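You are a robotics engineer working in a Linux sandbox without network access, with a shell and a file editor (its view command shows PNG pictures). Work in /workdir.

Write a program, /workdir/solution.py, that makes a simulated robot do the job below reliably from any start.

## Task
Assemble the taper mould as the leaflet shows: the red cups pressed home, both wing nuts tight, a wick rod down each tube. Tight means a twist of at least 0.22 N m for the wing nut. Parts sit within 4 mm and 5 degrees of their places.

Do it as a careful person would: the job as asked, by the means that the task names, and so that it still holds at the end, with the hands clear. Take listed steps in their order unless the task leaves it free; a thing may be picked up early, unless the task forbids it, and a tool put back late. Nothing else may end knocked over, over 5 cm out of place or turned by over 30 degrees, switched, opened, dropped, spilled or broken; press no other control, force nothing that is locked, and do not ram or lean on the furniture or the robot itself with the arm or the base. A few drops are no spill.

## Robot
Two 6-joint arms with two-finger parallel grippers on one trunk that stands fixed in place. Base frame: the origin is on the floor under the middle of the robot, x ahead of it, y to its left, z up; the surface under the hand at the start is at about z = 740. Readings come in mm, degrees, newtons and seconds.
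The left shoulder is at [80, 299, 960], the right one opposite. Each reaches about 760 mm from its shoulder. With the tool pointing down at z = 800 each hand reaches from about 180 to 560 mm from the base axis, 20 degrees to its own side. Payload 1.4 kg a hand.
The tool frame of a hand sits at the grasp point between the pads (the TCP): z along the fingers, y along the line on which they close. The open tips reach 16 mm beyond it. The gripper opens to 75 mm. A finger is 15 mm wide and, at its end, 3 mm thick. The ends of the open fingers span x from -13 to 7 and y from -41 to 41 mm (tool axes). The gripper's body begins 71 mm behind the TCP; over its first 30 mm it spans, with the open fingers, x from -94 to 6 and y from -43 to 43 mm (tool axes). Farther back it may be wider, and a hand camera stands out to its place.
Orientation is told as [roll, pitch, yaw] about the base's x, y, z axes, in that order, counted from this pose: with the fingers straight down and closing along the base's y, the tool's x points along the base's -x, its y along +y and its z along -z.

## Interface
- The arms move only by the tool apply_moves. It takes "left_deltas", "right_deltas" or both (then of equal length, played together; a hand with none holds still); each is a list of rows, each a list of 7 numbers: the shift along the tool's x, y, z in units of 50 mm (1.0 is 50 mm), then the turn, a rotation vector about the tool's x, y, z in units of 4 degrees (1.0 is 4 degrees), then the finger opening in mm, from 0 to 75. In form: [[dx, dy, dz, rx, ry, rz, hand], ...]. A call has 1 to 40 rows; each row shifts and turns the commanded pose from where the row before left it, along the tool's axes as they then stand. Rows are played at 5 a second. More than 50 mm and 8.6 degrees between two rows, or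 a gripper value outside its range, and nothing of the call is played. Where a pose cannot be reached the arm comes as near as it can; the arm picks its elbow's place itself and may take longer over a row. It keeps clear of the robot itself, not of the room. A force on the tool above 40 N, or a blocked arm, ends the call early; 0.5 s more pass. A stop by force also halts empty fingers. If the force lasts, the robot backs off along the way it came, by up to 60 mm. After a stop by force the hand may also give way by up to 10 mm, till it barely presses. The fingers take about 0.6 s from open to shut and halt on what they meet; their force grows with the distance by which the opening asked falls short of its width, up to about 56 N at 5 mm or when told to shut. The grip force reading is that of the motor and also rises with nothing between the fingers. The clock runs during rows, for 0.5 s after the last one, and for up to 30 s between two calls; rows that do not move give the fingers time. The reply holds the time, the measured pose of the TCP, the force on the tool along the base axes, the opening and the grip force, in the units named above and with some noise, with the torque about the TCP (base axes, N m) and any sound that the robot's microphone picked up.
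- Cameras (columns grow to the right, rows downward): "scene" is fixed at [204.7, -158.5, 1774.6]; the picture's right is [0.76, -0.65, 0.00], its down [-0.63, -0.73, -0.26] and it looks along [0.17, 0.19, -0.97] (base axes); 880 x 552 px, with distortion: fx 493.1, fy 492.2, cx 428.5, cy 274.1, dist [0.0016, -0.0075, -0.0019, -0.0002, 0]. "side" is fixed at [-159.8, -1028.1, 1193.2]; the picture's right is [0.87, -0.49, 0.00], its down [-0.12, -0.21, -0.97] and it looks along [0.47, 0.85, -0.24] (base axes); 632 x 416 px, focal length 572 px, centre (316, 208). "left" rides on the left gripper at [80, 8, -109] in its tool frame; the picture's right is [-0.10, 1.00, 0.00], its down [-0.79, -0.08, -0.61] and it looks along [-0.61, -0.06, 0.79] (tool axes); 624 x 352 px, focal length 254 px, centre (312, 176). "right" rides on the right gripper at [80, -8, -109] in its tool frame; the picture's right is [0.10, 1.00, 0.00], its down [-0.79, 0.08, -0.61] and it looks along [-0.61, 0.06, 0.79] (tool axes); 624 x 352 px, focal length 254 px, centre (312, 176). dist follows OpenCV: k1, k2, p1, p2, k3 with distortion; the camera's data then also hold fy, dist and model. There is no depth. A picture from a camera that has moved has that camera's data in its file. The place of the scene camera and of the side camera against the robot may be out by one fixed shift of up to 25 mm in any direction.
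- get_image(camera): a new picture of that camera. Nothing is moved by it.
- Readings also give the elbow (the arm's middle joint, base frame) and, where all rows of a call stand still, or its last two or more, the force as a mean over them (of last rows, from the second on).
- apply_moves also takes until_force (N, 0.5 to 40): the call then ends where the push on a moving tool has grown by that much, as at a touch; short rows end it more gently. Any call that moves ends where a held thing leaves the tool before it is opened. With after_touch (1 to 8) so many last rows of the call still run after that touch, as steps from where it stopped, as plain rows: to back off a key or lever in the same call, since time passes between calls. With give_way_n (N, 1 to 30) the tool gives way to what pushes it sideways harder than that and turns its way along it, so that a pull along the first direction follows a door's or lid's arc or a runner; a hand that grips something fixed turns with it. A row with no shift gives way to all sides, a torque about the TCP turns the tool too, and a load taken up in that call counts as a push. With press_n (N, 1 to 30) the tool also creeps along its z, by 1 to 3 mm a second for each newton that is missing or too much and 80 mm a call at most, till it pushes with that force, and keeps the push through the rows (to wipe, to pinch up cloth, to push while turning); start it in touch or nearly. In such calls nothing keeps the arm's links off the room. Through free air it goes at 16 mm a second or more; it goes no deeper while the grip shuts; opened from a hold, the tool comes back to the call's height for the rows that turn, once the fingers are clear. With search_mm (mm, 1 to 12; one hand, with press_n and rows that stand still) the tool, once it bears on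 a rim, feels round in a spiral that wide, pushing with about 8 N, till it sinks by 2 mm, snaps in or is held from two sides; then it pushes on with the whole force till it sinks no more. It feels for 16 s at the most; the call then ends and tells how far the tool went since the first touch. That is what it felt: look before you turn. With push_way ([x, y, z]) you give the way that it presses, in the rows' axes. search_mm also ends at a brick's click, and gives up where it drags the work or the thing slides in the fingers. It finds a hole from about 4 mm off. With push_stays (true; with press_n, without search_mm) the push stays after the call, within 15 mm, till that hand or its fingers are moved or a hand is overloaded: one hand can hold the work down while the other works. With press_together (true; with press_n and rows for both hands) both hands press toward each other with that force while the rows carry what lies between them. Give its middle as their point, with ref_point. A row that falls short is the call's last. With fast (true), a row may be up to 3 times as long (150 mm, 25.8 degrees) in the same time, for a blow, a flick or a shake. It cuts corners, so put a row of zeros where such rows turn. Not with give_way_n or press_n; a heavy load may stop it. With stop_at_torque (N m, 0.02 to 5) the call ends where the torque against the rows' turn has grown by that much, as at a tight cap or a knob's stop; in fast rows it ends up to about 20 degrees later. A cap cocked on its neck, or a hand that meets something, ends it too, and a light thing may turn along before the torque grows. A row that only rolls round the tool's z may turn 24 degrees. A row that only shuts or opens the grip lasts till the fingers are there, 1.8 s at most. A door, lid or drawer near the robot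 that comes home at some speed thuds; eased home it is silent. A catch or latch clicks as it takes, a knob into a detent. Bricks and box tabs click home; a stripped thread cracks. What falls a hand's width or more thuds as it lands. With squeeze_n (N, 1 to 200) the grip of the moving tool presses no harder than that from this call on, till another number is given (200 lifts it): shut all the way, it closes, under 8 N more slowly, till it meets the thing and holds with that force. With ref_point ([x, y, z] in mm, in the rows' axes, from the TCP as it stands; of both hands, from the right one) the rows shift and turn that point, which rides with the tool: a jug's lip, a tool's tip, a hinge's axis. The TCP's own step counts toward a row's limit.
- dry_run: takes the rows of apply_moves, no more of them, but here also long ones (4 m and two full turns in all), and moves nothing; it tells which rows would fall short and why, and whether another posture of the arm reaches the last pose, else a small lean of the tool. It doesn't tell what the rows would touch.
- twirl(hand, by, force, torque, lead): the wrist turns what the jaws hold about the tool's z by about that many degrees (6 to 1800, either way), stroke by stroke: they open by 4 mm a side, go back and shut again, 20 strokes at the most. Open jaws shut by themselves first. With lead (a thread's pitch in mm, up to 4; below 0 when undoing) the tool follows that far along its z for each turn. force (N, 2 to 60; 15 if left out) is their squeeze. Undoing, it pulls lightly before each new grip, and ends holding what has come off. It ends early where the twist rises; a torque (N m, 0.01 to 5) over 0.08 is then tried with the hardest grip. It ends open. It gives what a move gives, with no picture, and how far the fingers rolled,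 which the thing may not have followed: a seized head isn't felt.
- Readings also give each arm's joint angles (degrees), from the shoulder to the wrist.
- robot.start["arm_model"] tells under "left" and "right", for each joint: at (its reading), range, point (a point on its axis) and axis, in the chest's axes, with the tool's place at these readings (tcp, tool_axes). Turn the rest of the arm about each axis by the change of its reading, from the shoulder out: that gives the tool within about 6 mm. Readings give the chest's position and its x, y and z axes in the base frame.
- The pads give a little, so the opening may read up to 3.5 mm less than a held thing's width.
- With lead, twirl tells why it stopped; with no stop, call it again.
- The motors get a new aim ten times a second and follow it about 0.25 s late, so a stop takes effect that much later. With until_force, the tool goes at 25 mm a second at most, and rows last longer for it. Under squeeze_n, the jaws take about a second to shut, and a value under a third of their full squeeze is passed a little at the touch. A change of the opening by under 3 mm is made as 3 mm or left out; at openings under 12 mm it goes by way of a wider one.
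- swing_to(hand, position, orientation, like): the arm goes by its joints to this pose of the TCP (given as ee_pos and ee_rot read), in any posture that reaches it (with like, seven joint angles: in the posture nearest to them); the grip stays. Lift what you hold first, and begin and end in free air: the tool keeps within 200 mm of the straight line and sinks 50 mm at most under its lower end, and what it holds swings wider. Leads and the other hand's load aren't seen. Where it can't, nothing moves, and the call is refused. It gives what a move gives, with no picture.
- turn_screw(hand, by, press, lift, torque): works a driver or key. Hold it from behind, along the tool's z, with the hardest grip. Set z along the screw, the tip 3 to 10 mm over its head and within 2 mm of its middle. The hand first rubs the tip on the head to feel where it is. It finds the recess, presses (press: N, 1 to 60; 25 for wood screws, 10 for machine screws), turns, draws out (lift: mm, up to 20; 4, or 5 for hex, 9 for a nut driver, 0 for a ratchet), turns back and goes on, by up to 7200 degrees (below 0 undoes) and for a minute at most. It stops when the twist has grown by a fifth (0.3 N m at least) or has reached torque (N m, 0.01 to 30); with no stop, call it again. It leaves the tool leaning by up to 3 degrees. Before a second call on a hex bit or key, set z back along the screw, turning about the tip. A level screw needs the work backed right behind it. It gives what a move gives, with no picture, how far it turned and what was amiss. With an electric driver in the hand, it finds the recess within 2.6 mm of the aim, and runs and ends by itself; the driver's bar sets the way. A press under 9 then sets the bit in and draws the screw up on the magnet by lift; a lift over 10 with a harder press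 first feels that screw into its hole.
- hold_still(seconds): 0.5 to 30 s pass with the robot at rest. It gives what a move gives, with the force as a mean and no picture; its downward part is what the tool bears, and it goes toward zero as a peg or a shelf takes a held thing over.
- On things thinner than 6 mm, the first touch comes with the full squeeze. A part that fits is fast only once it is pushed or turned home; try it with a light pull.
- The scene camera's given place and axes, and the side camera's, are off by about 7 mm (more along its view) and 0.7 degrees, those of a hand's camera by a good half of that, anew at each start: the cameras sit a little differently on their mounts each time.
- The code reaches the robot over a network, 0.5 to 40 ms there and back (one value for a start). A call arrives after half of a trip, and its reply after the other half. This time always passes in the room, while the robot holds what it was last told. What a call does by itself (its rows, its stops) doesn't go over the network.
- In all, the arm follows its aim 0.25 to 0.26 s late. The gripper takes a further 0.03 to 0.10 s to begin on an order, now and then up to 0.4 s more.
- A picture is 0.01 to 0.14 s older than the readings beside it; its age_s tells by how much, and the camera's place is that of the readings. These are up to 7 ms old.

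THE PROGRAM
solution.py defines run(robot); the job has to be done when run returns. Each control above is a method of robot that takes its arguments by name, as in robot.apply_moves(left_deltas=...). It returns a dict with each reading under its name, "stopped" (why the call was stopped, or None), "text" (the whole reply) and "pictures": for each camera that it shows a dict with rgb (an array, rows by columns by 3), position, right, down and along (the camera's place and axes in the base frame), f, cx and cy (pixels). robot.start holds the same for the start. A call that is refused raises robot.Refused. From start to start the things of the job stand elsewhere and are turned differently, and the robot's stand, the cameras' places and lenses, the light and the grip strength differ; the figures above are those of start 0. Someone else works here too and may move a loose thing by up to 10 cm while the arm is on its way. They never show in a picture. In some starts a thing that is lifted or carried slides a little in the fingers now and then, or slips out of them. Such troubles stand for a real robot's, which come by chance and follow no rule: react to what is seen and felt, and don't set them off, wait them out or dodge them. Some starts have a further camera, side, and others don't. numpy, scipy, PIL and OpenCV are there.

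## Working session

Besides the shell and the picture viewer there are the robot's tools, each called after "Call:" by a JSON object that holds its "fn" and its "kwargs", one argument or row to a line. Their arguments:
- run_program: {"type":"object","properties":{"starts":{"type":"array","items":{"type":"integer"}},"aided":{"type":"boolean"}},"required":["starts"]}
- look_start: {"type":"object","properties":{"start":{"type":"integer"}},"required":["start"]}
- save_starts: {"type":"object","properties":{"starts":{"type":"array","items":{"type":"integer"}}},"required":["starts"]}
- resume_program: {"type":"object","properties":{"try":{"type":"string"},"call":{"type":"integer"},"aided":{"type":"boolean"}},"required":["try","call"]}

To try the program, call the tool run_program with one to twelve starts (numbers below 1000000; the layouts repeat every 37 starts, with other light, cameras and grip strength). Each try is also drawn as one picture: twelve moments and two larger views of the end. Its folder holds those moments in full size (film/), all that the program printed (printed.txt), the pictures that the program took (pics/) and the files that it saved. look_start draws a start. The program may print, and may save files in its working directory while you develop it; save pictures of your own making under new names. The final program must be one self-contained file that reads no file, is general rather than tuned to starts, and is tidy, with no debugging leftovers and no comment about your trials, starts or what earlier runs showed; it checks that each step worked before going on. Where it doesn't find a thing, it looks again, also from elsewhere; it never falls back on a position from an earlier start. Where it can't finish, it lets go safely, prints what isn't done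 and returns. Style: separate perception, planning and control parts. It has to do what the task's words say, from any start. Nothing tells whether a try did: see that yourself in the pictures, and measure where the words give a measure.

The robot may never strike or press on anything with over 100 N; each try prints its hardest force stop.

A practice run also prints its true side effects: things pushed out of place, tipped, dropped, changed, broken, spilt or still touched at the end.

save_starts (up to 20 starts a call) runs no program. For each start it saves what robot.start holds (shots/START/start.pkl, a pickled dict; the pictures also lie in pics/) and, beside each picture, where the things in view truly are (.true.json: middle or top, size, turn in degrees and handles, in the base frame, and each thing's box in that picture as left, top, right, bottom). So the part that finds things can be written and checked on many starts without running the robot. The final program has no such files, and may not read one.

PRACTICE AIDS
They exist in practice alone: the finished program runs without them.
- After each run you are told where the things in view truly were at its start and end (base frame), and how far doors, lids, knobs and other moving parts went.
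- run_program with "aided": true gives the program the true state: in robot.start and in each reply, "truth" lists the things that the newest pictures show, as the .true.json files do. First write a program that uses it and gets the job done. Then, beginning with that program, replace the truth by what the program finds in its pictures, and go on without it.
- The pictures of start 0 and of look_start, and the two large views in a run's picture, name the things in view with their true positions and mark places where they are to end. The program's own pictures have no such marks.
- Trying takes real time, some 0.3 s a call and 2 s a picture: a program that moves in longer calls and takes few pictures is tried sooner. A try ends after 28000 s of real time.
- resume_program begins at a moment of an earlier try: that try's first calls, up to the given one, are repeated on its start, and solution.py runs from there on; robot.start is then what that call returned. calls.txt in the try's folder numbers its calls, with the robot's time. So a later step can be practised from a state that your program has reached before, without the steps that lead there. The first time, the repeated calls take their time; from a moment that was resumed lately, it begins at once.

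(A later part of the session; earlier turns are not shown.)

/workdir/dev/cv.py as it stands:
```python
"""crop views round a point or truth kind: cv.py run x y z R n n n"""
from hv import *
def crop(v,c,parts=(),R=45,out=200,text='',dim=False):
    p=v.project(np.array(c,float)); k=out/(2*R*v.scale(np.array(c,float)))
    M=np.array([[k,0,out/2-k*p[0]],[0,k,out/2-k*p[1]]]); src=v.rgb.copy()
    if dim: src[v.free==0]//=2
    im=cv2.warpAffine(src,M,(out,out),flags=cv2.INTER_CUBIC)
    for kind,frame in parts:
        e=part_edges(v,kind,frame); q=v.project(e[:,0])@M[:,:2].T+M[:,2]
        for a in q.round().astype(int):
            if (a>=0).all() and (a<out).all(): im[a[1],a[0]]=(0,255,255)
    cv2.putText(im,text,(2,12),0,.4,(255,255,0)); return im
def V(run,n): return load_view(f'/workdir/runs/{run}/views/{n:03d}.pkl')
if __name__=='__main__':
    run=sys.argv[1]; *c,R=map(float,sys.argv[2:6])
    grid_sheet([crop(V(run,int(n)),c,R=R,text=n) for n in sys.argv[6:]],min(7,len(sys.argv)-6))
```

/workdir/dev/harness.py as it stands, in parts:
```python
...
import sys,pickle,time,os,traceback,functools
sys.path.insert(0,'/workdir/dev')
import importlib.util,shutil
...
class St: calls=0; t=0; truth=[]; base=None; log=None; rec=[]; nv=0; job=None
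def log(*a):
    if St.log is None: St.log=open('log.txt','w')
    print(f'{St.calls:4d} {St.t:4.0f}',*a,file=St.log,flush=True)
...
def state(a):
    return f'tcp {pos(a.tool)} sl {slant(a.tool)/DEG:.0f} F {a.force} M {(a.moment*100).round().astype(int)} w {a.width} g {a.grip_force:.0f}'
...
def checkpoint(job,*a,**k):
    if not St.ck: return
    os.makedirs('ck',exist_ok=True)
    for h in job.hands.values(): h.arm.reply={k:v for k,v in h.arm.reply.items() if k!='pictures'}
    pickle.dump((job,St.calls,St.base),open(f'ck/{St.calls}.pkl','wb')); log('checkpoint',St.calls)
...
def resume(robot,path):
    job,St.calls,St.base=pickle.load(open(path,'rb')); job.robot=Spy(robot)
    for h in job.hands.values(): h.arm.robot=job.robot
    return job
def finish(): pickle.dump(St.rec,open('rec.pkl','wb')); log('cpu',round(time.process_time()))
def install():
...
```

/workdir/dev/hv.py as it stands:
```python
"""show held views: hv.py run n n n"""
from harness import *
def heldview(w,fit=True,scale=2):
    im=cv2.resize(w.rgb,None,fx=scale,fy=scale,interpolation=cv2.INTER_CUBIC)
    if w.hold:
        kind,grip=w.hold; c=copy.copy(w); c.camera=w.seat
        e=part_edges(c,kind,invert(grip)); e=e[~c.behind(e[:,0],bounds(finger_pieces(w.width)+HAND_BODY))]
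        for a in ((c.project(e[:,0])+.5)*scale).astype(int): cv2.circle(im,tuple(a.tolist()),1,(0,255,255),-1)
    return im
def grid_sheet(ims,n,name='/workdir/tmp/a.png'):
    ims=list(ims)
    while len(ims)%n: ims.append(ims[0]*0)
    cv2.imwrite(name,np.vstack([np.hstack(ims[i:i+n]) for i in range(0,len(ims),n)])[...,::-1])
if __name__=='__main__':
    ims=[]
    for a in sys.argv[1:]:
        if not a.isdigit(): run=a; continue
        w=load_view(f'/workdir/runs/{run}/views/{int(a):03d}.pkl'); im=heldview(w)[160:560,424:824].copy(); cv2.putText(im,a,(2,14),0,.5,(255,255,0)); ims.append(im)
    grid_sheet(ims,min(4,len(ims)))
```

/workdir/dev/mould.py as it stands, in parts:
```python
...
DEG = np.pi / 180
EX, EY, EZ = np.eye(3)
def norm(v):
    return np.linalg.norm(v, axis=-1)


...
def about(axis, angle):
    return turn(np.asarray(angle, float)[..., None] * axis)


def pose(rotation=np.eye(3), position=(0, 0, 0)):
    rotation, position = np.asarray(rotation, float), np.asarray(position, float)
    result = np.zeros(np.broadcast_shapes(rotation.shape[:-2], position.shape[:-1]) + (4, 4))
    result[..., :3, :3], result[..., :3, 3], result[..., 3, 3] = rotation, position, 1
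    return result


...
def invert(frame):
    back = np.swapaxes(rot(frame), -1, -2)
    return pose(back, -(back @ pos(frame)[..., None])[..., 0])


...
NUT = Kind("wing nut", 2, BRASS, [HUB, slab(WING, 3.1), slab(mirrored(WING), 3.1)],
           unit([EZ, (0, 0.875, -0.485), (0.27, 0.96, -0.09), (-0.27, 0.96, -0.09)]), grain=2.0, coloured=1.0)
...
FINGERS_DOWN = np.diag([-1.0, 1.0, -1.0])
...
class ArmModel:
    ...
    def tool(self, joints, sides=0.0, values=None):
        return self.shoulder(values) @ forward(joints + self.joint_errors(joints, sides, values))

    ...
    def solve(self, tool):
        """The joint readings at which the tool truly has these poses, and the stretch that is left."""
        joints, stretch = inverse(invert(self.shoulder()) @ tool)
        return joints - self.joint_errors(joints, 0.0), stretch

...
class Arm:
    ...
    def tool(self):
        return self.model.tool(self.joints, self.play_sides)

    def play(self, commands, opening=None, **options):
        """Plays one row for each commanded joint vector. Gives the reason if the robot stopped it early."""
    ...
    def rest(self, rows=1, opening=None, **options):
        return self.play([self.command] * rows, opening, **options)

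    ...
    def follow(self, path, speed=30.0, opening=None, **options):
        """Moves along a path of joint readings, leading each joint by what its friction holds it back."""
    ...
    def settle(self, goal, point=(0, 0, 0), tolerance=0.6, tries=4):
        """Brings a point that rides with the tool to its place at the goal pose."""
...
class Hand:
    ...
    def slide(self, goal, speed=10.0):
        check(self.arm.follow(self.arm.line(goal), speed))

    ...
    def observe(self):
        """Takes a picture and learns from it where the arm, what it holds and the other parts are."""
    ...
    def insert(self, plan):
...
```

Call:
{"fn": "resume_program", "kwargs": {
  "try": "017_start10",
  "call": 331,
  "aided": true
}}

```text
start 10: the program ran to its end; ended at 708 s after 30 calls; force stops 0; side effects: none; picture: runs/018_start10/film.png
truly, at the start (base frame, mm): mould tube middle [316.0, 139.0, 794.0], turned -107.0 degrees; wick rod middle [364.0, -289.0, 810.0], turned -90.0 degrees; mould tube middle [420.0, 390.0, 794.0], turned 165.0 degrees; wick rod middle [434.0, -290.0, 810.0], turned -90.0 degrees; mould tube middle [327.0, 198.0, 794.0], turned -40.0 degrees; wick rod middle [504.0, -290.0, 810.0], turned -90.0 degrees; mould tube middle [467.0, 391.0, 794.0], turned -138.0 degrees; wick rod middle [576.0, -290.0, 810.0], turned -90.0 degrees; guide plate middle [587.0, 30.0, 771.0], turned -90.0 degrees; tip cup middle [326.0, 260.0, 768.0], turned -70.0 degrees; tip cup middle [371.0, -63.0, 768.0], turned -24.0 degrees; tip cup middle [616.0, 292.0, 768.0], turned -66.0 degrees; tip cup middle [363.0, 81.0, 768.0], turned -9.0 degrees; wing nut middle [435.0, -241.0, 760.0], turned 135.0 degrees; wing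 nut middle [504.0, -230.0, 760.0], turned 17.0 degrees; mould base middle [460.0, 30.0, 812.0], turned -90.0 degrees
truly, at the end (base frame, mm): mould tube middle [460.0, 4.0, 826.0], turned -109.0 degrees; wick rod middle [365.0, -289.0, 810.0], turned -90.0 degrees; mould tube middle [460.0, -48.0, 826.0], turned 105.0 degrees; wick rod middle [434.0, -290.0, 810.0], turned -90.0 degrees; mould tube middle [460.0, 56.0, 826.0], turned -55.0 degrees; wick rod middle [504.0, -290.0, 810.0], turned -90.0 degrees; mould tube middle [460.0, 108.0, 826.0], turned -168.0 degrees; wick rod middle [576.0, -290.0, 810.0], turned -90.0 degrees; guide plate middle [460.0, 29.0, 849.0], turned -90.0 degrees; tip cup middle [460.0, 108.0, 782.0], turned -153.0 degrees; tip cup middle [460.0, 4.0, 782.0], turned -109.0 degrees; tip cup middle [460.0, 56.0, 782.0], turned 1.0 degrees; wing nut middle [460.0, -102.0, 871.0], turned 20.0 degrees; wing nut middle [504.0, -230.0, 760.0], turned 17.0 degrees; green work board middle [470.0, 30.0, 769.0], turned -90.0 degrees; mould base middle [460.0, 30.0, 812.0], turned -90.0 degrees
t: 708.4
left_ee_pos: [151.5, 498.7, 1019.2]
left_ee_rot: [0.2, -9.5, 65.3]
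left_wrist_force: [0.5, 0.6, 0.7]
left_mean force: [0.47, 0.17, 0.24]
left_moment: [0.01, 0.02, 0.01]
left_gripper_width: 47.8
left_finger_force: 0.0
left_joint angles: [-65.1, -10.1, 0.0, 103.9, 76.7, 90.3, 0.2]
left_elbow: [49.0, 275.9, 1219.9]
right_ee_pos: [460.2, -104.1, 881.5]
right_ee_rot: [-0.7, -9.2, -72.2]
right_wrist_force: [0.2, 1.1, 0.4]
right_mean force: [0.11, 0.27, -0.2]
right_moment: [-0.01, 0.0, 0.01]
right_gripper_width: 51.7
right_finger_force: 0.1
right_joint angles: [23.9, 42.1, 0.0, 68.4, 71.2, 99.1, 96.3]
right_elbow: [240.0, -220.1, 1156.1]
right joints allow a turn about the tool's z of: [20.0, -220.0]
chest position: [-0.0, -0.1, 960.1]
chest axes: [[1.0, 0.0, 0.0], [0.0, 1.0, 0.0], [0.0, 0.0, 1.0]]
```

```bash
cd /workdir; cat runs/018_start10/log.txt | sed -E 's/ +/ /g; s/\[ /[/g' | cut -c1-230; cat runs/018_start10/printed.txt | head -30; cd dev; python3 cv.py 018_start10 0 -132 872 40 0 2 3 4 5 6 7 8 9 10 11
```

```text
 333 666 look0 r 156/188 s1 m[-0.1 -0.1 0.1] cpu0.3 hf 80/82 s1 d[-0.1 0.3 -0.5 -0.6 0.2 0.4] held nut [-1.5 -131.4 889.4] tilt 1 err [-0.5 0.6 -1.6] ttilt 3 tyaw -140 n=00014
 337 675 settled [-0.7 0.7 -1.1] tcp [0.3 -132.5 895.7] sl 8 F [0.1 -0.3 -0.6] M [-1 1 0] w 36.8 g 22
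 338 675 look1 r 160/189 s8 m[0.3 -0.5 0.5] cpu0.2 hf 79/83 s1 d[-0.1 0.2 -0.5 -0.6 0.3 0.2] held nut [-0.6 -131.3 888.3] tilt 0 err [-0.6 1.7 -2.7] ttilt 2 tyaw -140 n=00014
 342 684 settled [0.2 0.8 0.5] tcp [1.2 -132.4 897.3] sl 8 F [-0.5 -0.3 0. ] M [0 0 2] w 36.8 g 22
 343 684 look2 r 158/189 s6 m[0.4 -0.2 0.2] cpu0.2 hf 81/83 s1 d[-0. 0.2 -0.6 -0.6 0.4 0.3] held nut [0.3 -131.2 889.9] tilt 0 err [-0.7 0.8 -2.1] ttilt 2 tyaw -140 n=00014
 343 684 NUT [1. -132. 892.] yaw -140 tilt 2
 343 684 checkpoint 343
 344 687 sunk [1.1 0.1 1.1] tcp [2. -133.2 889.9] sl 8 F [0.2 0.7 0.1] M [-4 0 0] w 36.8 g 22
 344 687 NUT [1. -133. 885.] yaw -140 tilt 2 tcp [2. -133.2 889.9] sl 8 F [0.2 0.7 0.1] M [-4 0 0] w 36.8 g 22
 345 687 look3 r 149/189 s2 m[0.2 -0.1 0.1] cpu0.3 hf 83/83 s1 d[0.1 0.3 -0.7 -0.4 0.6 0.4] held nut [1.1 -132. 882.4] tilt 0 err [0.1 1. -2.6] ttilt 2 tyaw -140 n=01014
 345 687 NUT [1. -133. 885.] yaw -140 tilt 2
 346 690 sunk [1.6 0. 2.9] tcp [2.5 -133.3 888.7] sl 8 F [0. 0.5 0. ] M [2 2 0] w 36.8 g 22
 346 690 NUT [1. -132. 883.] yaw -140 tilt 2 tcp [2.5 -133.3 888.7] sl 8 F [0. 0.5 0. ] M [2 2 0] w 36.8 g 22
 347 690 look4 r 153/192 s6 m[-0.5 0. -0.1] cpu0.2 hf 81/83 s1 d[0. 0.2 -0.7 -0.5 0.6 0.3] held nut [1.5 -132. 881.3] tilt 0 err [0.5 -0. -1.7] ttilt 2 tyaw -140 n=01014
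 347 690 NUT [1. -132. 883.] yaw -140 tilt 2
 348 693 sunk [0.9 0.8 2.9] tcp [1.8 -132.6 885.7] sl 8 F [0.9 0.5 0. ] M [3 1 1] w 36.8 g 21
 348 693 NUT [1. -132. 880.] yaw -140 tilt 2 tcp [1.8 -132.6 885.7] sl 8 F [0.9 0.5 0. ] M [3 1 1] w 36.8 g 21
 349 693 look5 r 154/189 s1 m[-0.2 0.1 -0.2] cpu0.2 hf 83/83 s1 d[0.1 0.2 -0.8 -0.5 0.5 0.4] held nut [0.9 -131.3 878.2] tilt 0 err [-0.1 0.7 -1.8] ttilt 2 tyaw -140 n=01014
 349 693 NUT [1. -132. 880.] yaw -140 tilt 2
 349 693 checkpoint 349
 351 696 look6 r 77/84 s1 m[-0.3 -0. -0.1] cpu0.1 hf 81/83 s1 d[-0. 0.3 -0.6 -0.6 0.5 0.2] held nut [1. -131. 875.4] tilt 0 err [0. 1. -1.6] ttilt 2 tyaw -180 n=01014
 351 696 turn 0 NUT [1. -132. 877.] yaw -180 tilt 2 tcp [1. -132.5 882.8] sl 8 F [-0.3 0.9 0. ] M [2 5 2] w 36.8 g 22 [28.7 43.5 -38.3 -8.7 5.5 59. ]
 353 698 look7 r 177/195 s3 m[-0.1 -0.2 0.3] cpu0.3 hf 80/83 s1 d[-0. 0.2 -0.6 -0.5 0.5 0.2] held nut [1. -131.7 875.6] tilt 0 err [1. 0.3 -2.4] ttilt 2 tyaw 140 n=02014
 353 698 turn 1 NUT [0. -132. 878.] yaw 140 tilt 2 tcp [-0. -132.9 883. ] sl 8 F [-1.4 -0.9 -0.7] M [-1 2 0] w 36.8 g 22 [27.4 44.7 -40.4 -11.3 1.9 20.2]
 355 701 look8 r 140/169 s0 m[-0.1 0.1 0.1] cpu0.2 hf 79/82 s1 d[-0. 0.2 -0.6 -0.2 0.1 0.3] held nut [0.1 -131.9 874.8] tilt 0 err [1.1 0.1 -2.2] ttilt 2 tyaw 100 n=02014
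 355 701 turn 2 NUT [-1. -132. 877.] yaw 100 tilt 2 tcp [-1.4 -132.1 882.2] sl 8 F [-1.5 -0.6 -0.7] M [4 -3 2] w 36.8 g 21 [25.8 45. -40.7 -11.2 -3.4 -17.9]
 357 704 look9 r 92/123 s5 m[-0.4 0.4 -0. ] cpu0.3 hf 78/83 s1 d[-0.1 0. -0.6 -0.5 -0.1 0.3] held nut [0.4 -133.1 873.7] tilt 0 err [1.4 -1.1 -1.3] ttilt 2 tyaw 60 n=02014
 357 704 turn 3 NUT [-1. -132. 875.] yaw 60 tilt 2 tcp [-0.9 -132.3 881.2] sl 8 F [1.6 0.9 -0.6] M [-4 2 4] w 36.8 g 22 [24.3 43.7 -38.3 -9.5 -7.3 -56.2]
 359 707 look10 r 100/122 s1 m[-0. 0.3 0.1] cpu0.3 hf 70/82 s1 d[-0.2 0. -0.6 -0.5 -0.6 0.5] held nut [-0.1 -132.8 873. ] tilt 1 err [-0.1 -0.8 -2. ] ttilt 3 tyaw 20 n=02014
 359 707 turn 4 NUT [0. -132. 875.] yaw 20 tilt 3 tcp [-0.7 -131.3 880.5] sl 8 F [1.7 0.3 -0.3] M [2 2 2] w 36.8 g 22 [23.9 42.1 -35.3 -5.5 -9.1 -96.3]
 359 707 checkpoint 359
 361 708 look11 r 99/123 s1 m[-0.1 0.2 -0. ] cpu0.7 n=02034
 361 708 open NUT [0. -132. 871.] yaw 20 tilt 0 tcp [-2.1 -132.1 880.6] sl 8 F [0.2 1.1 0.4] M [-1 0 1] w 51.7 g 0
 361 708 cpu 4
t: 708.4
left_ee_pos: [151.5, 498.7, 1019.2]
left_ee_rot: [0.2, -9.5, 65.3]
left_wrist_force: [0.5, 0.6, 0.7]
left_mean force: [0.47, 0.17, 0.24]
left_moment: [0.01, 0.02, 0.01]
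left_gripper_width: 47.8
left_finger_force: 0.0
left_joint angles: [-65.1, -10.1, 0.0, 103.9, 76.7, 90.3, 0.2]
left_elbow: [49.0, 275.9, 1219.9]
right_ee_pos: [460.2, -104.1, 881.5]
right_ee_rot: [-0.7, -9.2, -72.2]
right_wrist_force: [0.2, 1.1, 0.4]
right_mean force: [0.11, 0.27, -0.2]
right_moment: [-0.01, 0.0, 0.01]
right_gripper_width: 51.7
right_finger_force: 0.1
right_joint angles: [23.9, 42.1, 0.0, 68.4, 71.2, 99.1, 96.3]
right_elbow: [240.0, -220.1, 1156.1]
right joints allow a turn about the tool's z of: [20.0, -220.0]
chest position: [-0.0, -0.1, 960.1]
chest axes: [[1.0, 0.0, 0.0], [0.0, 1.0, 0.0], [0.0, 0.0, 1.0]]
```

View /workdir/tmp/a.png

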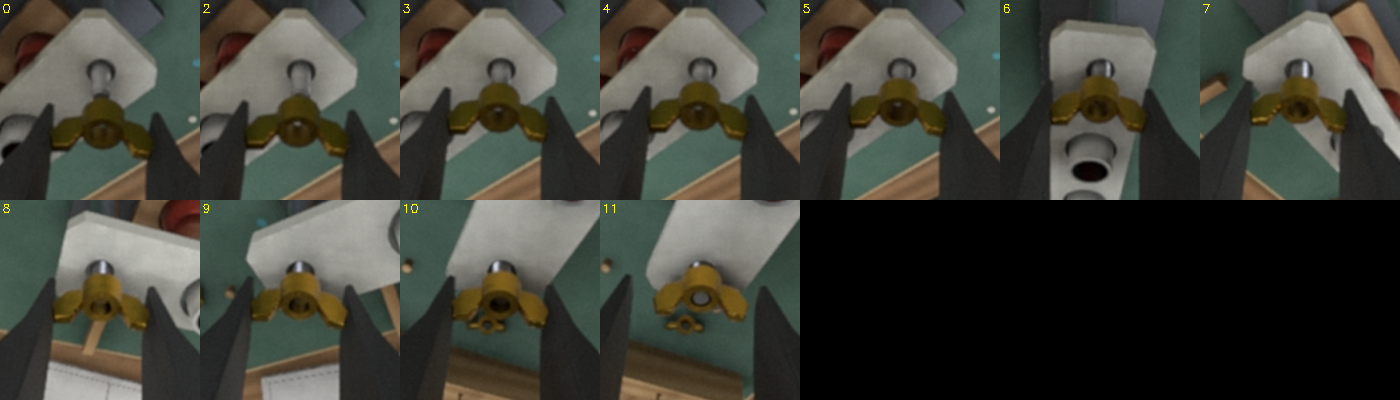

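```bash
cd /workdir; cat > solution.py <<'EOF'
import sys
sys.path.insert(0,'/workdir/dev')
from harness import *
install()
def tr(y):
    L=[t for t in St.truth if t[0] is NUT]
    if not L: return 'none'
    t=min(L,key=lambda t:norm(t[1]-(0,y,870))); return f'NUT {t[1]} yaw {t[2]:.0f} tilt {t[3]}'
def run(robot):
    job=resume(robot,'/workdir/runs/018_start10/ck/359.pkl')
    h=job.hands['right']; a=h.arm; y=-132
    try:
        grip=h.grip; f=a.tool@invert(grip); yaw=np.arctan2(f[1,0],f[0,0]); z=864.
        a.rest(opening=52); h.part=None
        def path(a0,a1,z0,z1):
            n=int(abs(a1-a0)/(5*DEG))+2
            s=np.linspace(0,1,n)[1:]
            return a.model.solve(pose(about(EZ,a0+s*(a1-a0)),np.c_[0*s,0*s+y,z0+s*(z1-z0)])@grip)[0]
        done=False
        for k in range(16):
            a.follow(path(yaw,yaw+np.pi,z,z),40)
            a.rest(opening=0,squeeze_n=15); log('shut',k,tr(y),state(a)); 
            if k>0: checkpoint(job)
            for j in range(4):
                st=a.follow(path(yaw+np.pi-j*np.pi/4,yaw+np.pi-(j+1)*np.pi/4,z-2,z-2),25,stop_at_torque=0.1)
                log('turn',k,j,tr(y),state(a),round(a.joints[5]/DEG))
                if st: done=True; print(a.reply['text']); break
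            if done: break
            a.rest(opening=52)
            L=[t for t in St.truth if t[0] is NUT]; z=min(L,key=lambda t:norm(t[1]-(0,y,870)))[1][2]-5-2
        checkpoint(job)
    except Exception as e:
        log(traceback.format_exc()); print(repr(e))
    finish()
EOF
```

```text
(no output)
```

Call:
{"fn": "resume_program", "kwargs": {
  "try": "018_start10",
  "call": 359,
  "aided": true
}}

```text
start 10: the program ran to its end; ended at 969 s after 88 calls; force stops 0; side effects: wing nut0 is still touched; picture: runs/019_start10/film.png
truly, at the start (base frame, mm): mould tube middle [316.0, 139.0, 794.0], turned -107.0 degrees; wick rod middle [364.0, -289.0, 810.0], turned -90.0 degrees; mould tube middle [420.0, 390.0, 794.0], turned 165.0 degrees; wick rod middle [434.0, -290.0, 810.0], turned -90.0 degrees; mould tube middle [327.0, 198.0, 794.0], turned -40.0 degrees; wick rod middle [504.0, -290.0, 810.0], turned -90.0 degrees; mould tube middle [467.0, 391.0, 794.0], turned -138.0 degrees; wick rod middle [576.0, -290.0, 810.0], turned -90.0 degrees; guide plate middle [587.0, 30.0, 771.0], turned -90.0 degrees; tip cup middle [326.0, 260.0, 768.0], turned -70.0 degrees; tip cup middle [371.0, -63.0, 768.0], turned -24.0 degrees; tip cup middle [616.0, 292.0, 768.0], turned -66.0 degrees; tip cup middle [363.0, 81.0, 768.0], turned -9.0 degrees; wing nut middle [435.0, -241.0, 760.0], turned 135.0 degrees; wing nut middle [504.0, -230.0, 760.0], turned 17.0 degrees; mould base middle [460.0, 30.0, 812.0], turned -90.0 degrees
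truly, at the end (base frame, mm): mould tube middle [460.0, 4.0, 826.0], turned -109.0 degrees; mould tube middle [460.0, -48.0, 826.0], turned 105.0 degrees; wick rod middle [434.0, -290.0, 810.0], turned -90.0 degrees; mould tube middle [460.0, 56.0, 826.0], turned -55.0 degrees; wick rod middle [504.0, -290.0, 810.0], turned -90.0 degrees; mould tube middle [460.0, 108.0, 826.0], turned -168.0 degrees; wick rod middle [576.0, -290.0, 810.0], turned -90.0 degrees; guide plate middle [460.0, 30.0, 849.0], turned -90.0 degrees; tip cup middle [460.0, 108.0, 782.0], turned -153.0 degrees; tip cup middle [460.0, -48.0, 782.0], turned 19.0 degrees; tip cup middle [460.0, 4.0, 782.0], turned -109.0 degrees; tip cup middle [460.0, 56.0, 782.0], turned 1.0 degrees; wing nut middle [460.0, -102.0, 864.0], turned 68.0 degrees; wing nut middle [504.0, -230.0, 760.0], turned 17.0 degrees; green work board middle [470.0, 30.0, 769.0], turned -90.0 degrees; mould base middle [460.0, 30.0, 812.0], turned -90.0 degrees
t: 969.2
left_ee_pos: [152.0, 498.2, 1019.9]
left_ee_rot: [0.0, -9.8, 65.6]
left_wrist_force: [-0.6, -0.1, 0.0]
left_moment: [0.02, 0.03, 0.03]
left_gripper_width: 47.8
left_finger_force: 0.0
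left_joint angles: [-65.2, -10.3, 0.0, 104.0, 76.6, 90.1, 0.4]
left_elbow: [49.1, 275.1, 1219.9]
right_ee_pos: [459.8, -104.4, 871.1]
right_ee_rot: [0.1, -6.6, 89.1]
right_wrist_force: [-1.9, -0.9, -0.2]
right_moment: [0.01, 0.0, 0.03]
right_gripper_width: 16.8
right_finger_force: 0.1
right_joint angles: [28.8, 43.9, 0.0, 67.8, 65.1, 84.3, -60.1]
right_elbow: [238.0, -202.0, 1150.0]
right joints allow a turn about the tool's z of: [180.0, -50.0]
chest position: [-0.0, -0.1, 960.1]
chest axes: [[1.0, 0.0, 0.0], [0.0, 1.0, 0.0], [0.0, 0.0, 1.0]]
stopped in row 5 (right hand): the held thing left the tool; the commanded pose is now the measured one
```

```bash
cd /workdir; cat runs/019_start10/log.txt | grep -v checkp| sed -E 's/ +/ /g; s/\[ /[/g' | cut -c1-170; cat runs/019_start10/printed.txt | head -12
```

```text
 362 715 shut 0 NUT [0. -132. 871.] yaw 20 tilt 0 tcp [0.4 -134.4 875.4] sl 8 F [-0.6 0.1 -0.3] M [-4 3 -4] w 37.1 g 13
 363 720 turn 0 0 NUT [0. -132. 871.] yaw -24 tilt 0 tcp [-0.7 -134. 875.5] sl 7 F [-1.1 0.4 -0.5] M [-5 3 6] w 37.1 g 14 35
 364 722 turn 0 1 NUT [0. -132. 871.] yaw -69 tilt 0 tcp [-2. -132.7 875.3] sl 7 F [-1.9 0. 0.2] M [5 0 6] w 37.1 g 14 -8
 365 725 turn 0 2 NUT [0. -132. 870.] yaw -114 tilt 0 tcp [-1.8 -131.2 875.3] sl 8 F [0.9 1.6 -0.2] M [-2 0 5] w 36.9 g 14 -51
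 366 728 turn 0 3 NUT [0. -132. 870.] yaw -159 tilt 0 tcp [-0.8 -129.8 875.3] sl 8 F [1.9 2.7 1.4] M [-6 14 6] w 37.1 g 14 -96
 369 736 shut 1 NUT [0. -132. 870.] yaw -159 tilt 0 tcp [0.5 -134.1 874.9] sl 8 F [0. -0.3 -0.2] M [-6 3 -2] w 37.1 g 14
 370 740 turn 1 0 NUT [0. -132. 870.] yaw 156 tilt 0 tcp [-0.5 -133.9 874.9] sl 7 F [-1.7 -0.5 -0.5] M [1 4 6] w 37.1 g 14 35
 371 743 turn 1 1 NUT [0. -132. 870.] yaw 112 tilt 0 tcp [-1.6 -132.6 874.7] sl 8 F [-1.9 -0.5 -0.2] M [8 1 5] w 37.1 g 14 -8
 372 746 turn 1 2 NUT [0. -132. 870.] yaw 66 tilt 0 tcp [-1.6 -131.1 874.7] sl 8 F [3.4 2.2 0.6] M [-7 3 8] w 37.1 g 13 -51
 373 748 turn 1 3 NUT [0. -132. 870.] yaw 22 tilt 0 tcp [-0.5 -130.4 874.4] sl 8 F [0.9 1.3 0.6] M [0 -3 5] w 37.1 g 14 -96
 376 756 shut 2 NUT [0. -132. 870.] yaw 22 tilt 0 tcp [0.5 -133.2 874.9] sl 8 F [1.2 0.7 0.1] M [1 2 -2] w 37.1 g 13
 377 760 turn 2 0 NUT [0. -132. 870.] yaw -23 tilt 0 tcp [-0.6 -133. 875.1] sl 7 F [-0.4 0.9 1.2] M [0 -2 8] w 36.9 g 13 35
 378 763 turn 2 1 NUT [0. -132. 869.] yaw -68 tilt 0 tcp [-1.4 -132.4 874.7] sl 8 F [-1.2 -0.6 1.1] M [10 0 6] w 36.9 g 13 -8
 379 766 turn 2 2 NUT [0. -132. 869.] yaw -113 tilt 0 tcp [-1.1 -131.4 874.6] sl 8 F [3.3 1.6 0.5] M [-4 4 4] w 36.9 g 13 -51
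 380 769 turn 2 3 NUT [0. -132. 869.] yaw -157 tilt 0 tcp [-0.4 -130.7 874.1] sl 8 F [0.4 0.3 0.7] M [4 -14 3] w 37.1 g 14 -96
 383 777 shut 3 NUT [0. -132. 869.] yaw -157 tilt 0 tcp [0.2 -133. 873.4] sl 8 F [0.1 -0.1 0. ] M [0 -5 -7] w 37.1 g 14
 384 781 turn 3 0 NUT [0. -132. 869.] yaw 158 tilt 0 tcp [-0.4 -133.2 873.6] sl 7 F [-0.1 -1.5 -0.4] M [0 2 6] w 37.1 g 14 35
 385 784 turn 3 1 NUT [0. -132. 869.] yaw 113 tilt 0 tcp [-1.3 -132.4 873.4] sl 8 F [-2.7 -2.6 0.7] M [4 -3 3] w 37.1 g 14 -8
 386 786 turn 3 2 NUT [0. -132. 869.] yaw 68 tilt 0 tcp [-1. -131.8 873.3] sl 8 F [1.7 0.9 0.9] M [1 -1 6] w 37.1 g 14 -51
 387 789 turn 3 3 NUT [0. -132. 868.] yaw 23 tilt 0 tcp [-0.5 -130.7 873. ] sl 8 F [1.5 0.8 0.7] M [-4 -1 4] w 37.1 g 13 -96
 390 797 shut 4 NUT [0. -132. 868.] yaw 23 tilt 0 tcp [0.4 -133.9 872.9] sl 8 F [1.3 0.3 0.2] M [-1 1 -4] w 37.1 g 14
 391 802 turn 4 0 NUT [0. -132. 868.] yaw -22 tilt 0 tcp [-0.3 -133.7 872.9] sl 8 F [-1.3 -1.7 1. ] M [3 5 9] w 37.1 g 14 35
 392 804 turn 4 1 NUT [0. -132. 868.] yaw -66 tilt 0 tcp [-1.6 -132.5 872.4] sl 7 F [-1.9 -2.1 -0.9] M [4 -4 9] w 37.1 g 14 -8
 393 807 turn 4 2 NUT [0. -132. 868.] yaw -111 tilt 0 tcp [-1.3 -131.4 872.4] sl 8 F [0.1 1. 1.3] M [-2 -2 7] w 37.1 g 13 -51
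 394 810 turn 4 3 NUT [0. -132. 868.] yaw -156 tilt 0 tcp [-0.3 -130.4 872.7] sl 8 F [0.4 1.4 0.7] M [0 -7 6] w 37.1 g 14 -96
 397 818 shut 5 NUT [0. -132. 868.] yaw -156 tilt 0 tcp [0.5 -133.7 872.9] sl 8 F [0.9 0.5 0.6] M [-2 1 -2] w 37.1 g 14
 398 822 turn 5 0 NUT [0. -132. 868.] yaw 159 tilt 0 tcp [-0.5 -133.7 872.8] sl 7 F [-2.7 -1.1 0.3] M [4 -6 7] w 37.1 g 14 35
 399 825 turn 5 1 NUT [0. -132. 868.] yaw 114 tilt 0 tcp [-1.5 -132.7 872.6] sl 8 F [-1.1 -0.8 -0.5] M [9 -1 4] w 37.1 g 14 -8
 400 828 turn 5 2 NUT [0. -132. 867.] yaw 70 tilt 0 tcp [-1.5 -131.1 872.3] sl 8 F [3. 1.5 0.1] M [-13 7 3] w 37.1 g 14 -51
 401 830 turn 5 3 NUT [0. -132. 867.] yaw 25 tilt 0 tcp [-0.4 -130.3 872. ] sl 8 F [1.7 1.2 0.7] M [-1 -2 5] w 37.1 g 13 -96
 404 838 shut 6 NUT [0. -132. 867.] yaw 25 tilt 0 tcp [0.6 -134.1 871.4] sl 8 F [1.3 0.1 0.6] M [3 3 -7] w 37.1 g 13
 405 842 turn 6 0 NUT [0. -132. 867.] yaw -20 tilt 0 tcp [-1. -133.4 871.2] sl 7 F [-3.3 -1.8 0.1] M [5 -8 3] w 37.1 g 14 35
 406 845 turn 6 1 NUT [0. -132. 867.] yaw -64 tilt 0 tcp [-1.8 -132.7 871.6] sl 7 F [-1.7 -0.5 1.3] M [-7 -7 4] w 36.9 g 14 -8
 407 848 turn 6 2 NUT [0. -132. 867.] yaw -109 tilt 0 tcp [-2.1 -131. 871.4] sl 8 F [4. 1.4 1.4] M [-15 6 7] w 36.9 g 14 -51
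 408 851 turn 6 3 NUT [0. -132. 867.] yaw -154 tilt 0 tcp [-0.8 -129.8 871.1] sl 8 F [2. 1.1 0.4] M [2 -1 3] w 36.9 g 13 -96
 411 859 shut 7 NUT [0. -132. 867.] yaw -154 tilt 0 tcp [0.7 -133.2 871.6] sl 8 F [1.8 1.1 -0.1] M [2 -1 -5] w 37.1 g 10
 412 863 turn 7 0 NUT [0. -132. 866.] yaw 161 tilt 0 tcp [-0.3 -133.2 871.7] sl 8 F [-1.8 0.1 -0.5] M [4 7 3] w 37.1 g 9 35
 413 866 turn 7 1 NUT [0. -132. 866.] yaw 116 tilt 0 tcp [-1.3 -132.5 871.6] sl 8 F [-2.1 -0.8 0.2] M [3 1 3] w 37.1 g 9 -8
 414 869 turn 7 2 NUT [0. -132. 866.] yaw 72 tilt 0 tcp [-1.3 -131.5 871.5] sl 8 F [1.3 0.6 0.3] M [-6 0 9] w 37.1 g 9 -51
 415 872 turn 7 3 NUT [0. -132. 866.] yaw 27 tilt 0 tcp [-0.5 -130.3 871.3] sl 8 F [1.5 0.5 1. ] M [-3 2 4] w 37.1 g 10 -96
 418 880 shut 8 NUT [0. -132. 866.] yaw 27 tilt 0 tcp [0.1 -133.1 870.6] sl 8 F [2.2 0. 0.4] M [1 8 -5] w 37.1 g 13
 419 884 turn 8 0 NUT [0. -132. 866.] yaw -18 tilt 0 tcp [-0.5 -132.6 870.5] sl 7 F [-3.7 -1.4 -0.7] M [0 0 5] w 36.9 g 13 35
 420 887 turn 8 1 NUT [0. -132. 866.] yaw -62 tilt 0 tcp [-1.1 -132.3 870.7] sl 8 F [-2.5 -1.2 0.1] M [-1 -4 8] w 36.9 g 13 -8
 421 890 turn 8 2 NUT [0. -132. 866.] yaw -107 tilt 0 tcp [-0.9 -131.7 870.3] sl 8 F [1.7 0.7 0.4] M [-2 -1 5] w 36.9 g 14 -51
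 422 892 turn 8 3 NUT [0. -132. 865.] yaw -152 tilt 0 tcp [-0.2 -131.3 870.4] sl 8 F [0.5 1. 0.3] M [-5 8 4] w 36.9 g 13 -96
 425 900 shut 9 NUT [0. -132. 865.] yaw -152 tilt 0 tcp [0.1 -133.9 869.9] sl 8 F [0.6 -0.1 0.5] M [-5 3 -1] w 37.1 g 10
 426 906 turn 9 0 NUT [0. -132. 865.] yaw 163 tilt 0 tcp [-0.5 -133.7 870. ] sl 7 F [-0.7 1. 1.3] M [0 6 4] w 37.1 g 9 35
 427 908 turn 9 1 NUT [0. -132. 865.] yaw 119 tilt 0 tcp [-1.6 -132.5 870.2] sl 8 F [-2.1 -0.4 0.3] M [0 -3 7] w 36.8 g 16 -8
 428 911 turn 9 2 NUT [0. -132. 865.] yaw 74 tilt 0 tcp [-1.3 -131.4 870. ] sl 8 F [2.9 1. 0.9] M [-2 2 7] w 36.8 g 16 -51
 429 914 turn 9 3 NUT [0. -132. 865.] yaw 30 tilt 0 tcp [-0.6 -130.3 869.5] sl 8 F [0.2 1.1 0.3] M [-2 -4 6] w 36.8 g 16 -96
 432 922 shut 10 NUT [0. -132. 865.] yaw 30 tilt 0 tcp [0.1 -134.3 869.6] sl 8 F [1.1 -0.5 -0.4] M [0 -3 -4] w 36.9 g 9
 433 927 turn 10 0 NUT [0. -132. 865.] yaw -14 tilt 0 tcp [-0.7 -134. 869.9] sl 7 F [-0.1 -0.5 1. ] M [4 10 5] w 36.9 g 9 35
 434 930 turn 10 1 NUT [0. -132. 864.] yaw -59 tilt 0 tcp [-2.1 -132.7 869.4] sl 7 F [-2. -1.5 0. ] M [7 0 3] w 36.9 g 9 -8
 435 932 turn 10 2 NUT [0. -132. 864.] yaw -103 tilt 0 tcp [-1.9 -131.3 869.3] sl 8 F [0.4 -0.3 -0.3] M [6 -6 4] w 36.7 g 16 -51
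 436 936 turn 10 3 NUT [0. -132. 864.] yaw -148 tilt 0 tcp [-0.9 -130.1 868.9] sl 8 F [1. 1.3 0.4] M [7 -13 2] w 36.7 g 16 -96
 439 945 shut 11 NUT [0. -132. 864.] yaw -148 tilt 0 tcp [0.4 -134.7 869.2] sl 8 F [0.8 0.1 -0.1] M [-3 -2 -1] w 36.7 g 14
 440 948 turn 11 0 NUT [0. -132. 864.] yaw 169 tilt 0 tcp [-0.6 -134.4 869.4] sl 8 F [-0.5 -0.8 0.6] M [-2 1 6] w 36.7 g 13 35
 441 951 turn 11 1 NUT [0. -132. 864.] yaw 125 tilt 0 tcp [-2. -132.4 868.9] sl 8 F [-2. -1.5 0.7] M [8 2 2] w 36.5 g 12 -8
 442 955 turn 11 2 NUT [0. -132. 864.] yaw 83 tilt 0 tcp [-2.3 -130.9 868.9] sl 8 F [1. 0.8 -0.3] M [5 1 5] w 36.3 g 12 -51
 443 959 turn 11 3 NUT [0. -132. 864.] yaw 45 tilt 0 tcp [0.1 -131.2 869.1] sl 8 F [1.7 0.2 0.9] M [6 -3 2] w 35.2 g 13 -96
 446 967 shut 12 NUT [0. -132. 864.] yaw 45 tilt 0 tcp [0.1 -133.2 869.2] sl 8 F [0.1 -0.7 0. ] M [0 0 -6] w 34.8 g 11
 447 969 !! stopped in row 5 (right hand): the held thing left the tool; the commanded pose is now the measured one
 447 969 turn 12 0 NUT [0. -132. 864.] yaw 68 tilt 0 tcp [1. -133. 869.5] sl 8 F [-1.9 -0.9 -0.2] M [1 0 3] w 16.8 g 0 60
 447 969 cpu 2
t: 969.2
left_ee_pos: [152.0, 498.2, 1019.9]
left_ee_rot: [0.0, -9.8, 65.6]
left_wrist_force: [-0.6, -0.1, 0.0]
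left_moment: [0.02, 0.03, 0.03]
left_gripper_width: 47.8
left_finger_force: 0.0
left_joint angles: [-65.2, -10.3, 0.0, 104.0, 76.6, 90.1, 0.4]
left_elbow: [49.1, 275.1, 1219.9]
right_ee_pos: [459.8, -104.4, 871.1]
right_ee_rot: [0.1, -6.6, 89.1]
right_wrist_force: [-1.9, -0.9, -0.2]
```

```bash
cd /workdir; ls runs/019_start10/ck; cat > solution.py <<'EOF'
import sys
sys.path.insert(0,'/workdir/dev')
from harness import *
install()
def tr(y):
    L=[t for t in St.truth if t[0] is NUT]
    if not L: return 'none'
    t=min(L,key=lambda t:norm(t[1]-(0,y,870))); return f'NUT {t[1]} yaw {t[2]:.0f}'
def base(a):
    T=a.reply['truth']; T=T['things'] if isinstance(T,dict) else T
    return [(t['centre'],t['yaw']) for t in T if 'mould base' in t['name']]
def run(robot):
    job=resume(robot,'/workdir/runs/019_start10/ck/439.pkl')
    h=job.hands['right']; a=h.arm; y=-132
    try:
        a.rest(opening=52); h.part=None
        grip=pose(about(EY,-8*DEG)@FINGERS_DOWN,(0,0,0.5))@pose(position=(0.5,0,-12.5))
        z=859.; 
        def T(yaw): return pose(about(EZ,yaw),(0,y,z))@grip
        yaws=(-148+180*np.arange(2))*DEG
        yaw=yaws[np.argmin(abs(a.model.solve(T(yaws))[0][:,5]-60*DEG))]
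        log(a.model.solve(T(yaws))[0]/DEG)
        h.slide(T(yaw),25); a.settle(T(yaw),(0,0,12)); h.observe()
        a.rest(opening=0,squeeze_n=200); h.observe(); log('shut',tr(y),state(a)); checkpoint(job)
        def go(yaw):
            for k in range(40):
                yaw-=8*DEG
                j=a.model.solve(T(yaw))[0]
                if j[5]<-108*DEG: return yaw,False
                a.play(np.linspace(a.command,j+a.bias,4)[1:]); a.rest(3)
                log('turn',round(yaw/DEG),tr(y),state(a),round(a.joints[5]/DEG),'lag',(a.command-a.joints)/DEG,base(a))
                if k%4==0: h.observe()
                if abs(a.moment[2])>1.2 or 'crack' in a.sounds: return yaw,True
        for n in range(3):
            yaw,done=go(yaw)
            if done: break
            a.rest(opening=52); L=[t for t in St.truth if t[0] is NUT]; ny=min(L,key=lambda t:norm(t[1]-(0,y,870)))[2]
            yaws=(ny+180*np.arange(2))*DEG
            yaw=yaws[np.argmin(abs(a.model.solve(T(yaws))[0][:,5]-30*DEG))]
            a.follow(a.model.solve(T(yaw))[0][None],25); a.rest(opening=0)
        print(a.reply['text'])
        checkpoint(job)
    except Exception as e:
        log(traceback.format_exc()); print(repr(e))
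    finish()
EOF
```

```text
369.pkl
376.pkl
383.pkl
390.pkl
397.pkl
404.pkl
411.pkl
418.pkl
425.pkl
432.pkl
439.pkl
446.pkl
447.pkl
```

Call:
{"fn": "resume_program", "kwargs": {
  "try": "019_start10",
  "call": 439,
  "aided": true
}}

```text
start 10: the program ran to its end; ended at 1144 s after 164 calls; force stops 0; side effects: wing nut0 is still touched; picture: runs/020_start10/film.png
truly, at the start (base frame, mm): mould tube middle [316.0, 139.0, 794.0], turned -107.0 degrees; wick rod middle [364.0, -289.0, 810.0], turned -90.0 degrees; mould tube middle [420.0, 390.0, 794.0], turned 165.0 degrees; wick rod middle [434.0, -290.0, 810.0], turned -90.0 degrees; mould tube middle [327.0, 198.0, 794.0], turned -40.0 degrees; wick rod middle [504.0, -290.0, 810.0], turned -90.0 degrees; mould tube middle [467.0, 391.0, 794.0], turned -138.0 degrees; wick rod middle [576.0, -290.0, 810.0], turned -90.0 degrees; guide plate middle [587.0, 30.0, 771.0], turned -90.0 degrees; tip cup middle [326.0, 260.0, 768.0], turned -70.0 degrees; tip cup middle [371.0, -63.0, 768.0], turned -24.0 degrees; tip cup middle [616.0, 292.0, 768.0], turned -66.0 degrees; tip cup middle [363.0, 81.0, 768.0], turned -9.0 degrees; wing nut middle [435.0, -241.0, 760.0], turned 135.0 degrees; wing nut middle [504.0, -230.0, 760.0], turned 17.0 degrees; mould base middle [460.0, 30.0, 812.0], turned -90.0 degrees
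truly, at the end (base frame, mm): mould tube middle [460.0, 4.0, 826.0], turned -109.0 degrees; wick rod middle [365.0, -289.0, 810.0], turned -90.0 degrees; mould tube middle [460.0, -48.0, 826.0], turned 105.0 degrees; mould tube middle [460.0, 56.0, 826.0], turned -55.0 degrees; wick rod middle [504.0, -289.0, 810.0], turned -90.0 degrees; mould tube middle [461.0, 108.0, 826.0], turned -168.0 degrees; wick rod middle [576.0, -290.0, 810.0], turned -90.0 degrees; guide plate middle [460.0, 30.0, 849.0], turned -90.0 degrees; tip cup middle [460.0, 108.0, 782.0], turned -153.0 degrees; tip cup middle [460.0, -48.0, 782.0], turned 19.0 degrees; tip cup middle [460.0, 4.0, 782.0], turned -109.0 degrees; tip cup middle [460.0, 56.0, 782.0], turned 1.0 degrees; wing nut middle [460.0, -102.0, 863.0], turned -37.0 degrees; wing nut middle [504.0, -230.0, 760.0], turned 17.0 degrees; green work board middle [470.0, 30.0, 769.0], turned -90.0 degrees; mould base middle [460.0, 30.0, 812.0], turned -90.0 degrees
t: 1144.1
left_ee_pos: [152.1, 498.3, 1019.8]
left_ee_rot: [-0.1, -9.8, 65.6]
left_wrist_force: [0.2, 0.3, 0.4]
left_mean force: [0.0, 0.01, -0.14]
left_moment: [-0.02, 0.0, -0.02]
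left_gripper_width: 47.8
left_finger_force: 0.0
left_joint angles: [-65.1, -10.4, 0.0, 104.0, 76.5, 90.0, 0.5]
left_elbow: [48.0, 275.1, 1220.1]
right_ee_pos: [461.6, -116.1, 875.1]
right_ee_rot: [2.6, -5.7, 140.1]
right_wrist_force: [1.3, -0.1, 2.2]
right_mean force: [0.82, -2.4, 1.69]
right_moment: [-0.04, 0.01, -0.03]
right_gripper_width: 0.0
right_finger_force: 39.7
right_joint angles: [28.3, 41.3, 0.0, 71.5, 71.7, 85.7, -112.1]
right_elbow: [231.0, -208.0, 1158.0]
right joints allow a turn about the tool's z of: [240.0, 0.0]
chest position: [-0.0, -0.1, 960.1]
chest axes: [[1.0, 0.0, 0.0], [0.0, 1.0, 0.0], [0.0, 0.0, 1.0]]
```

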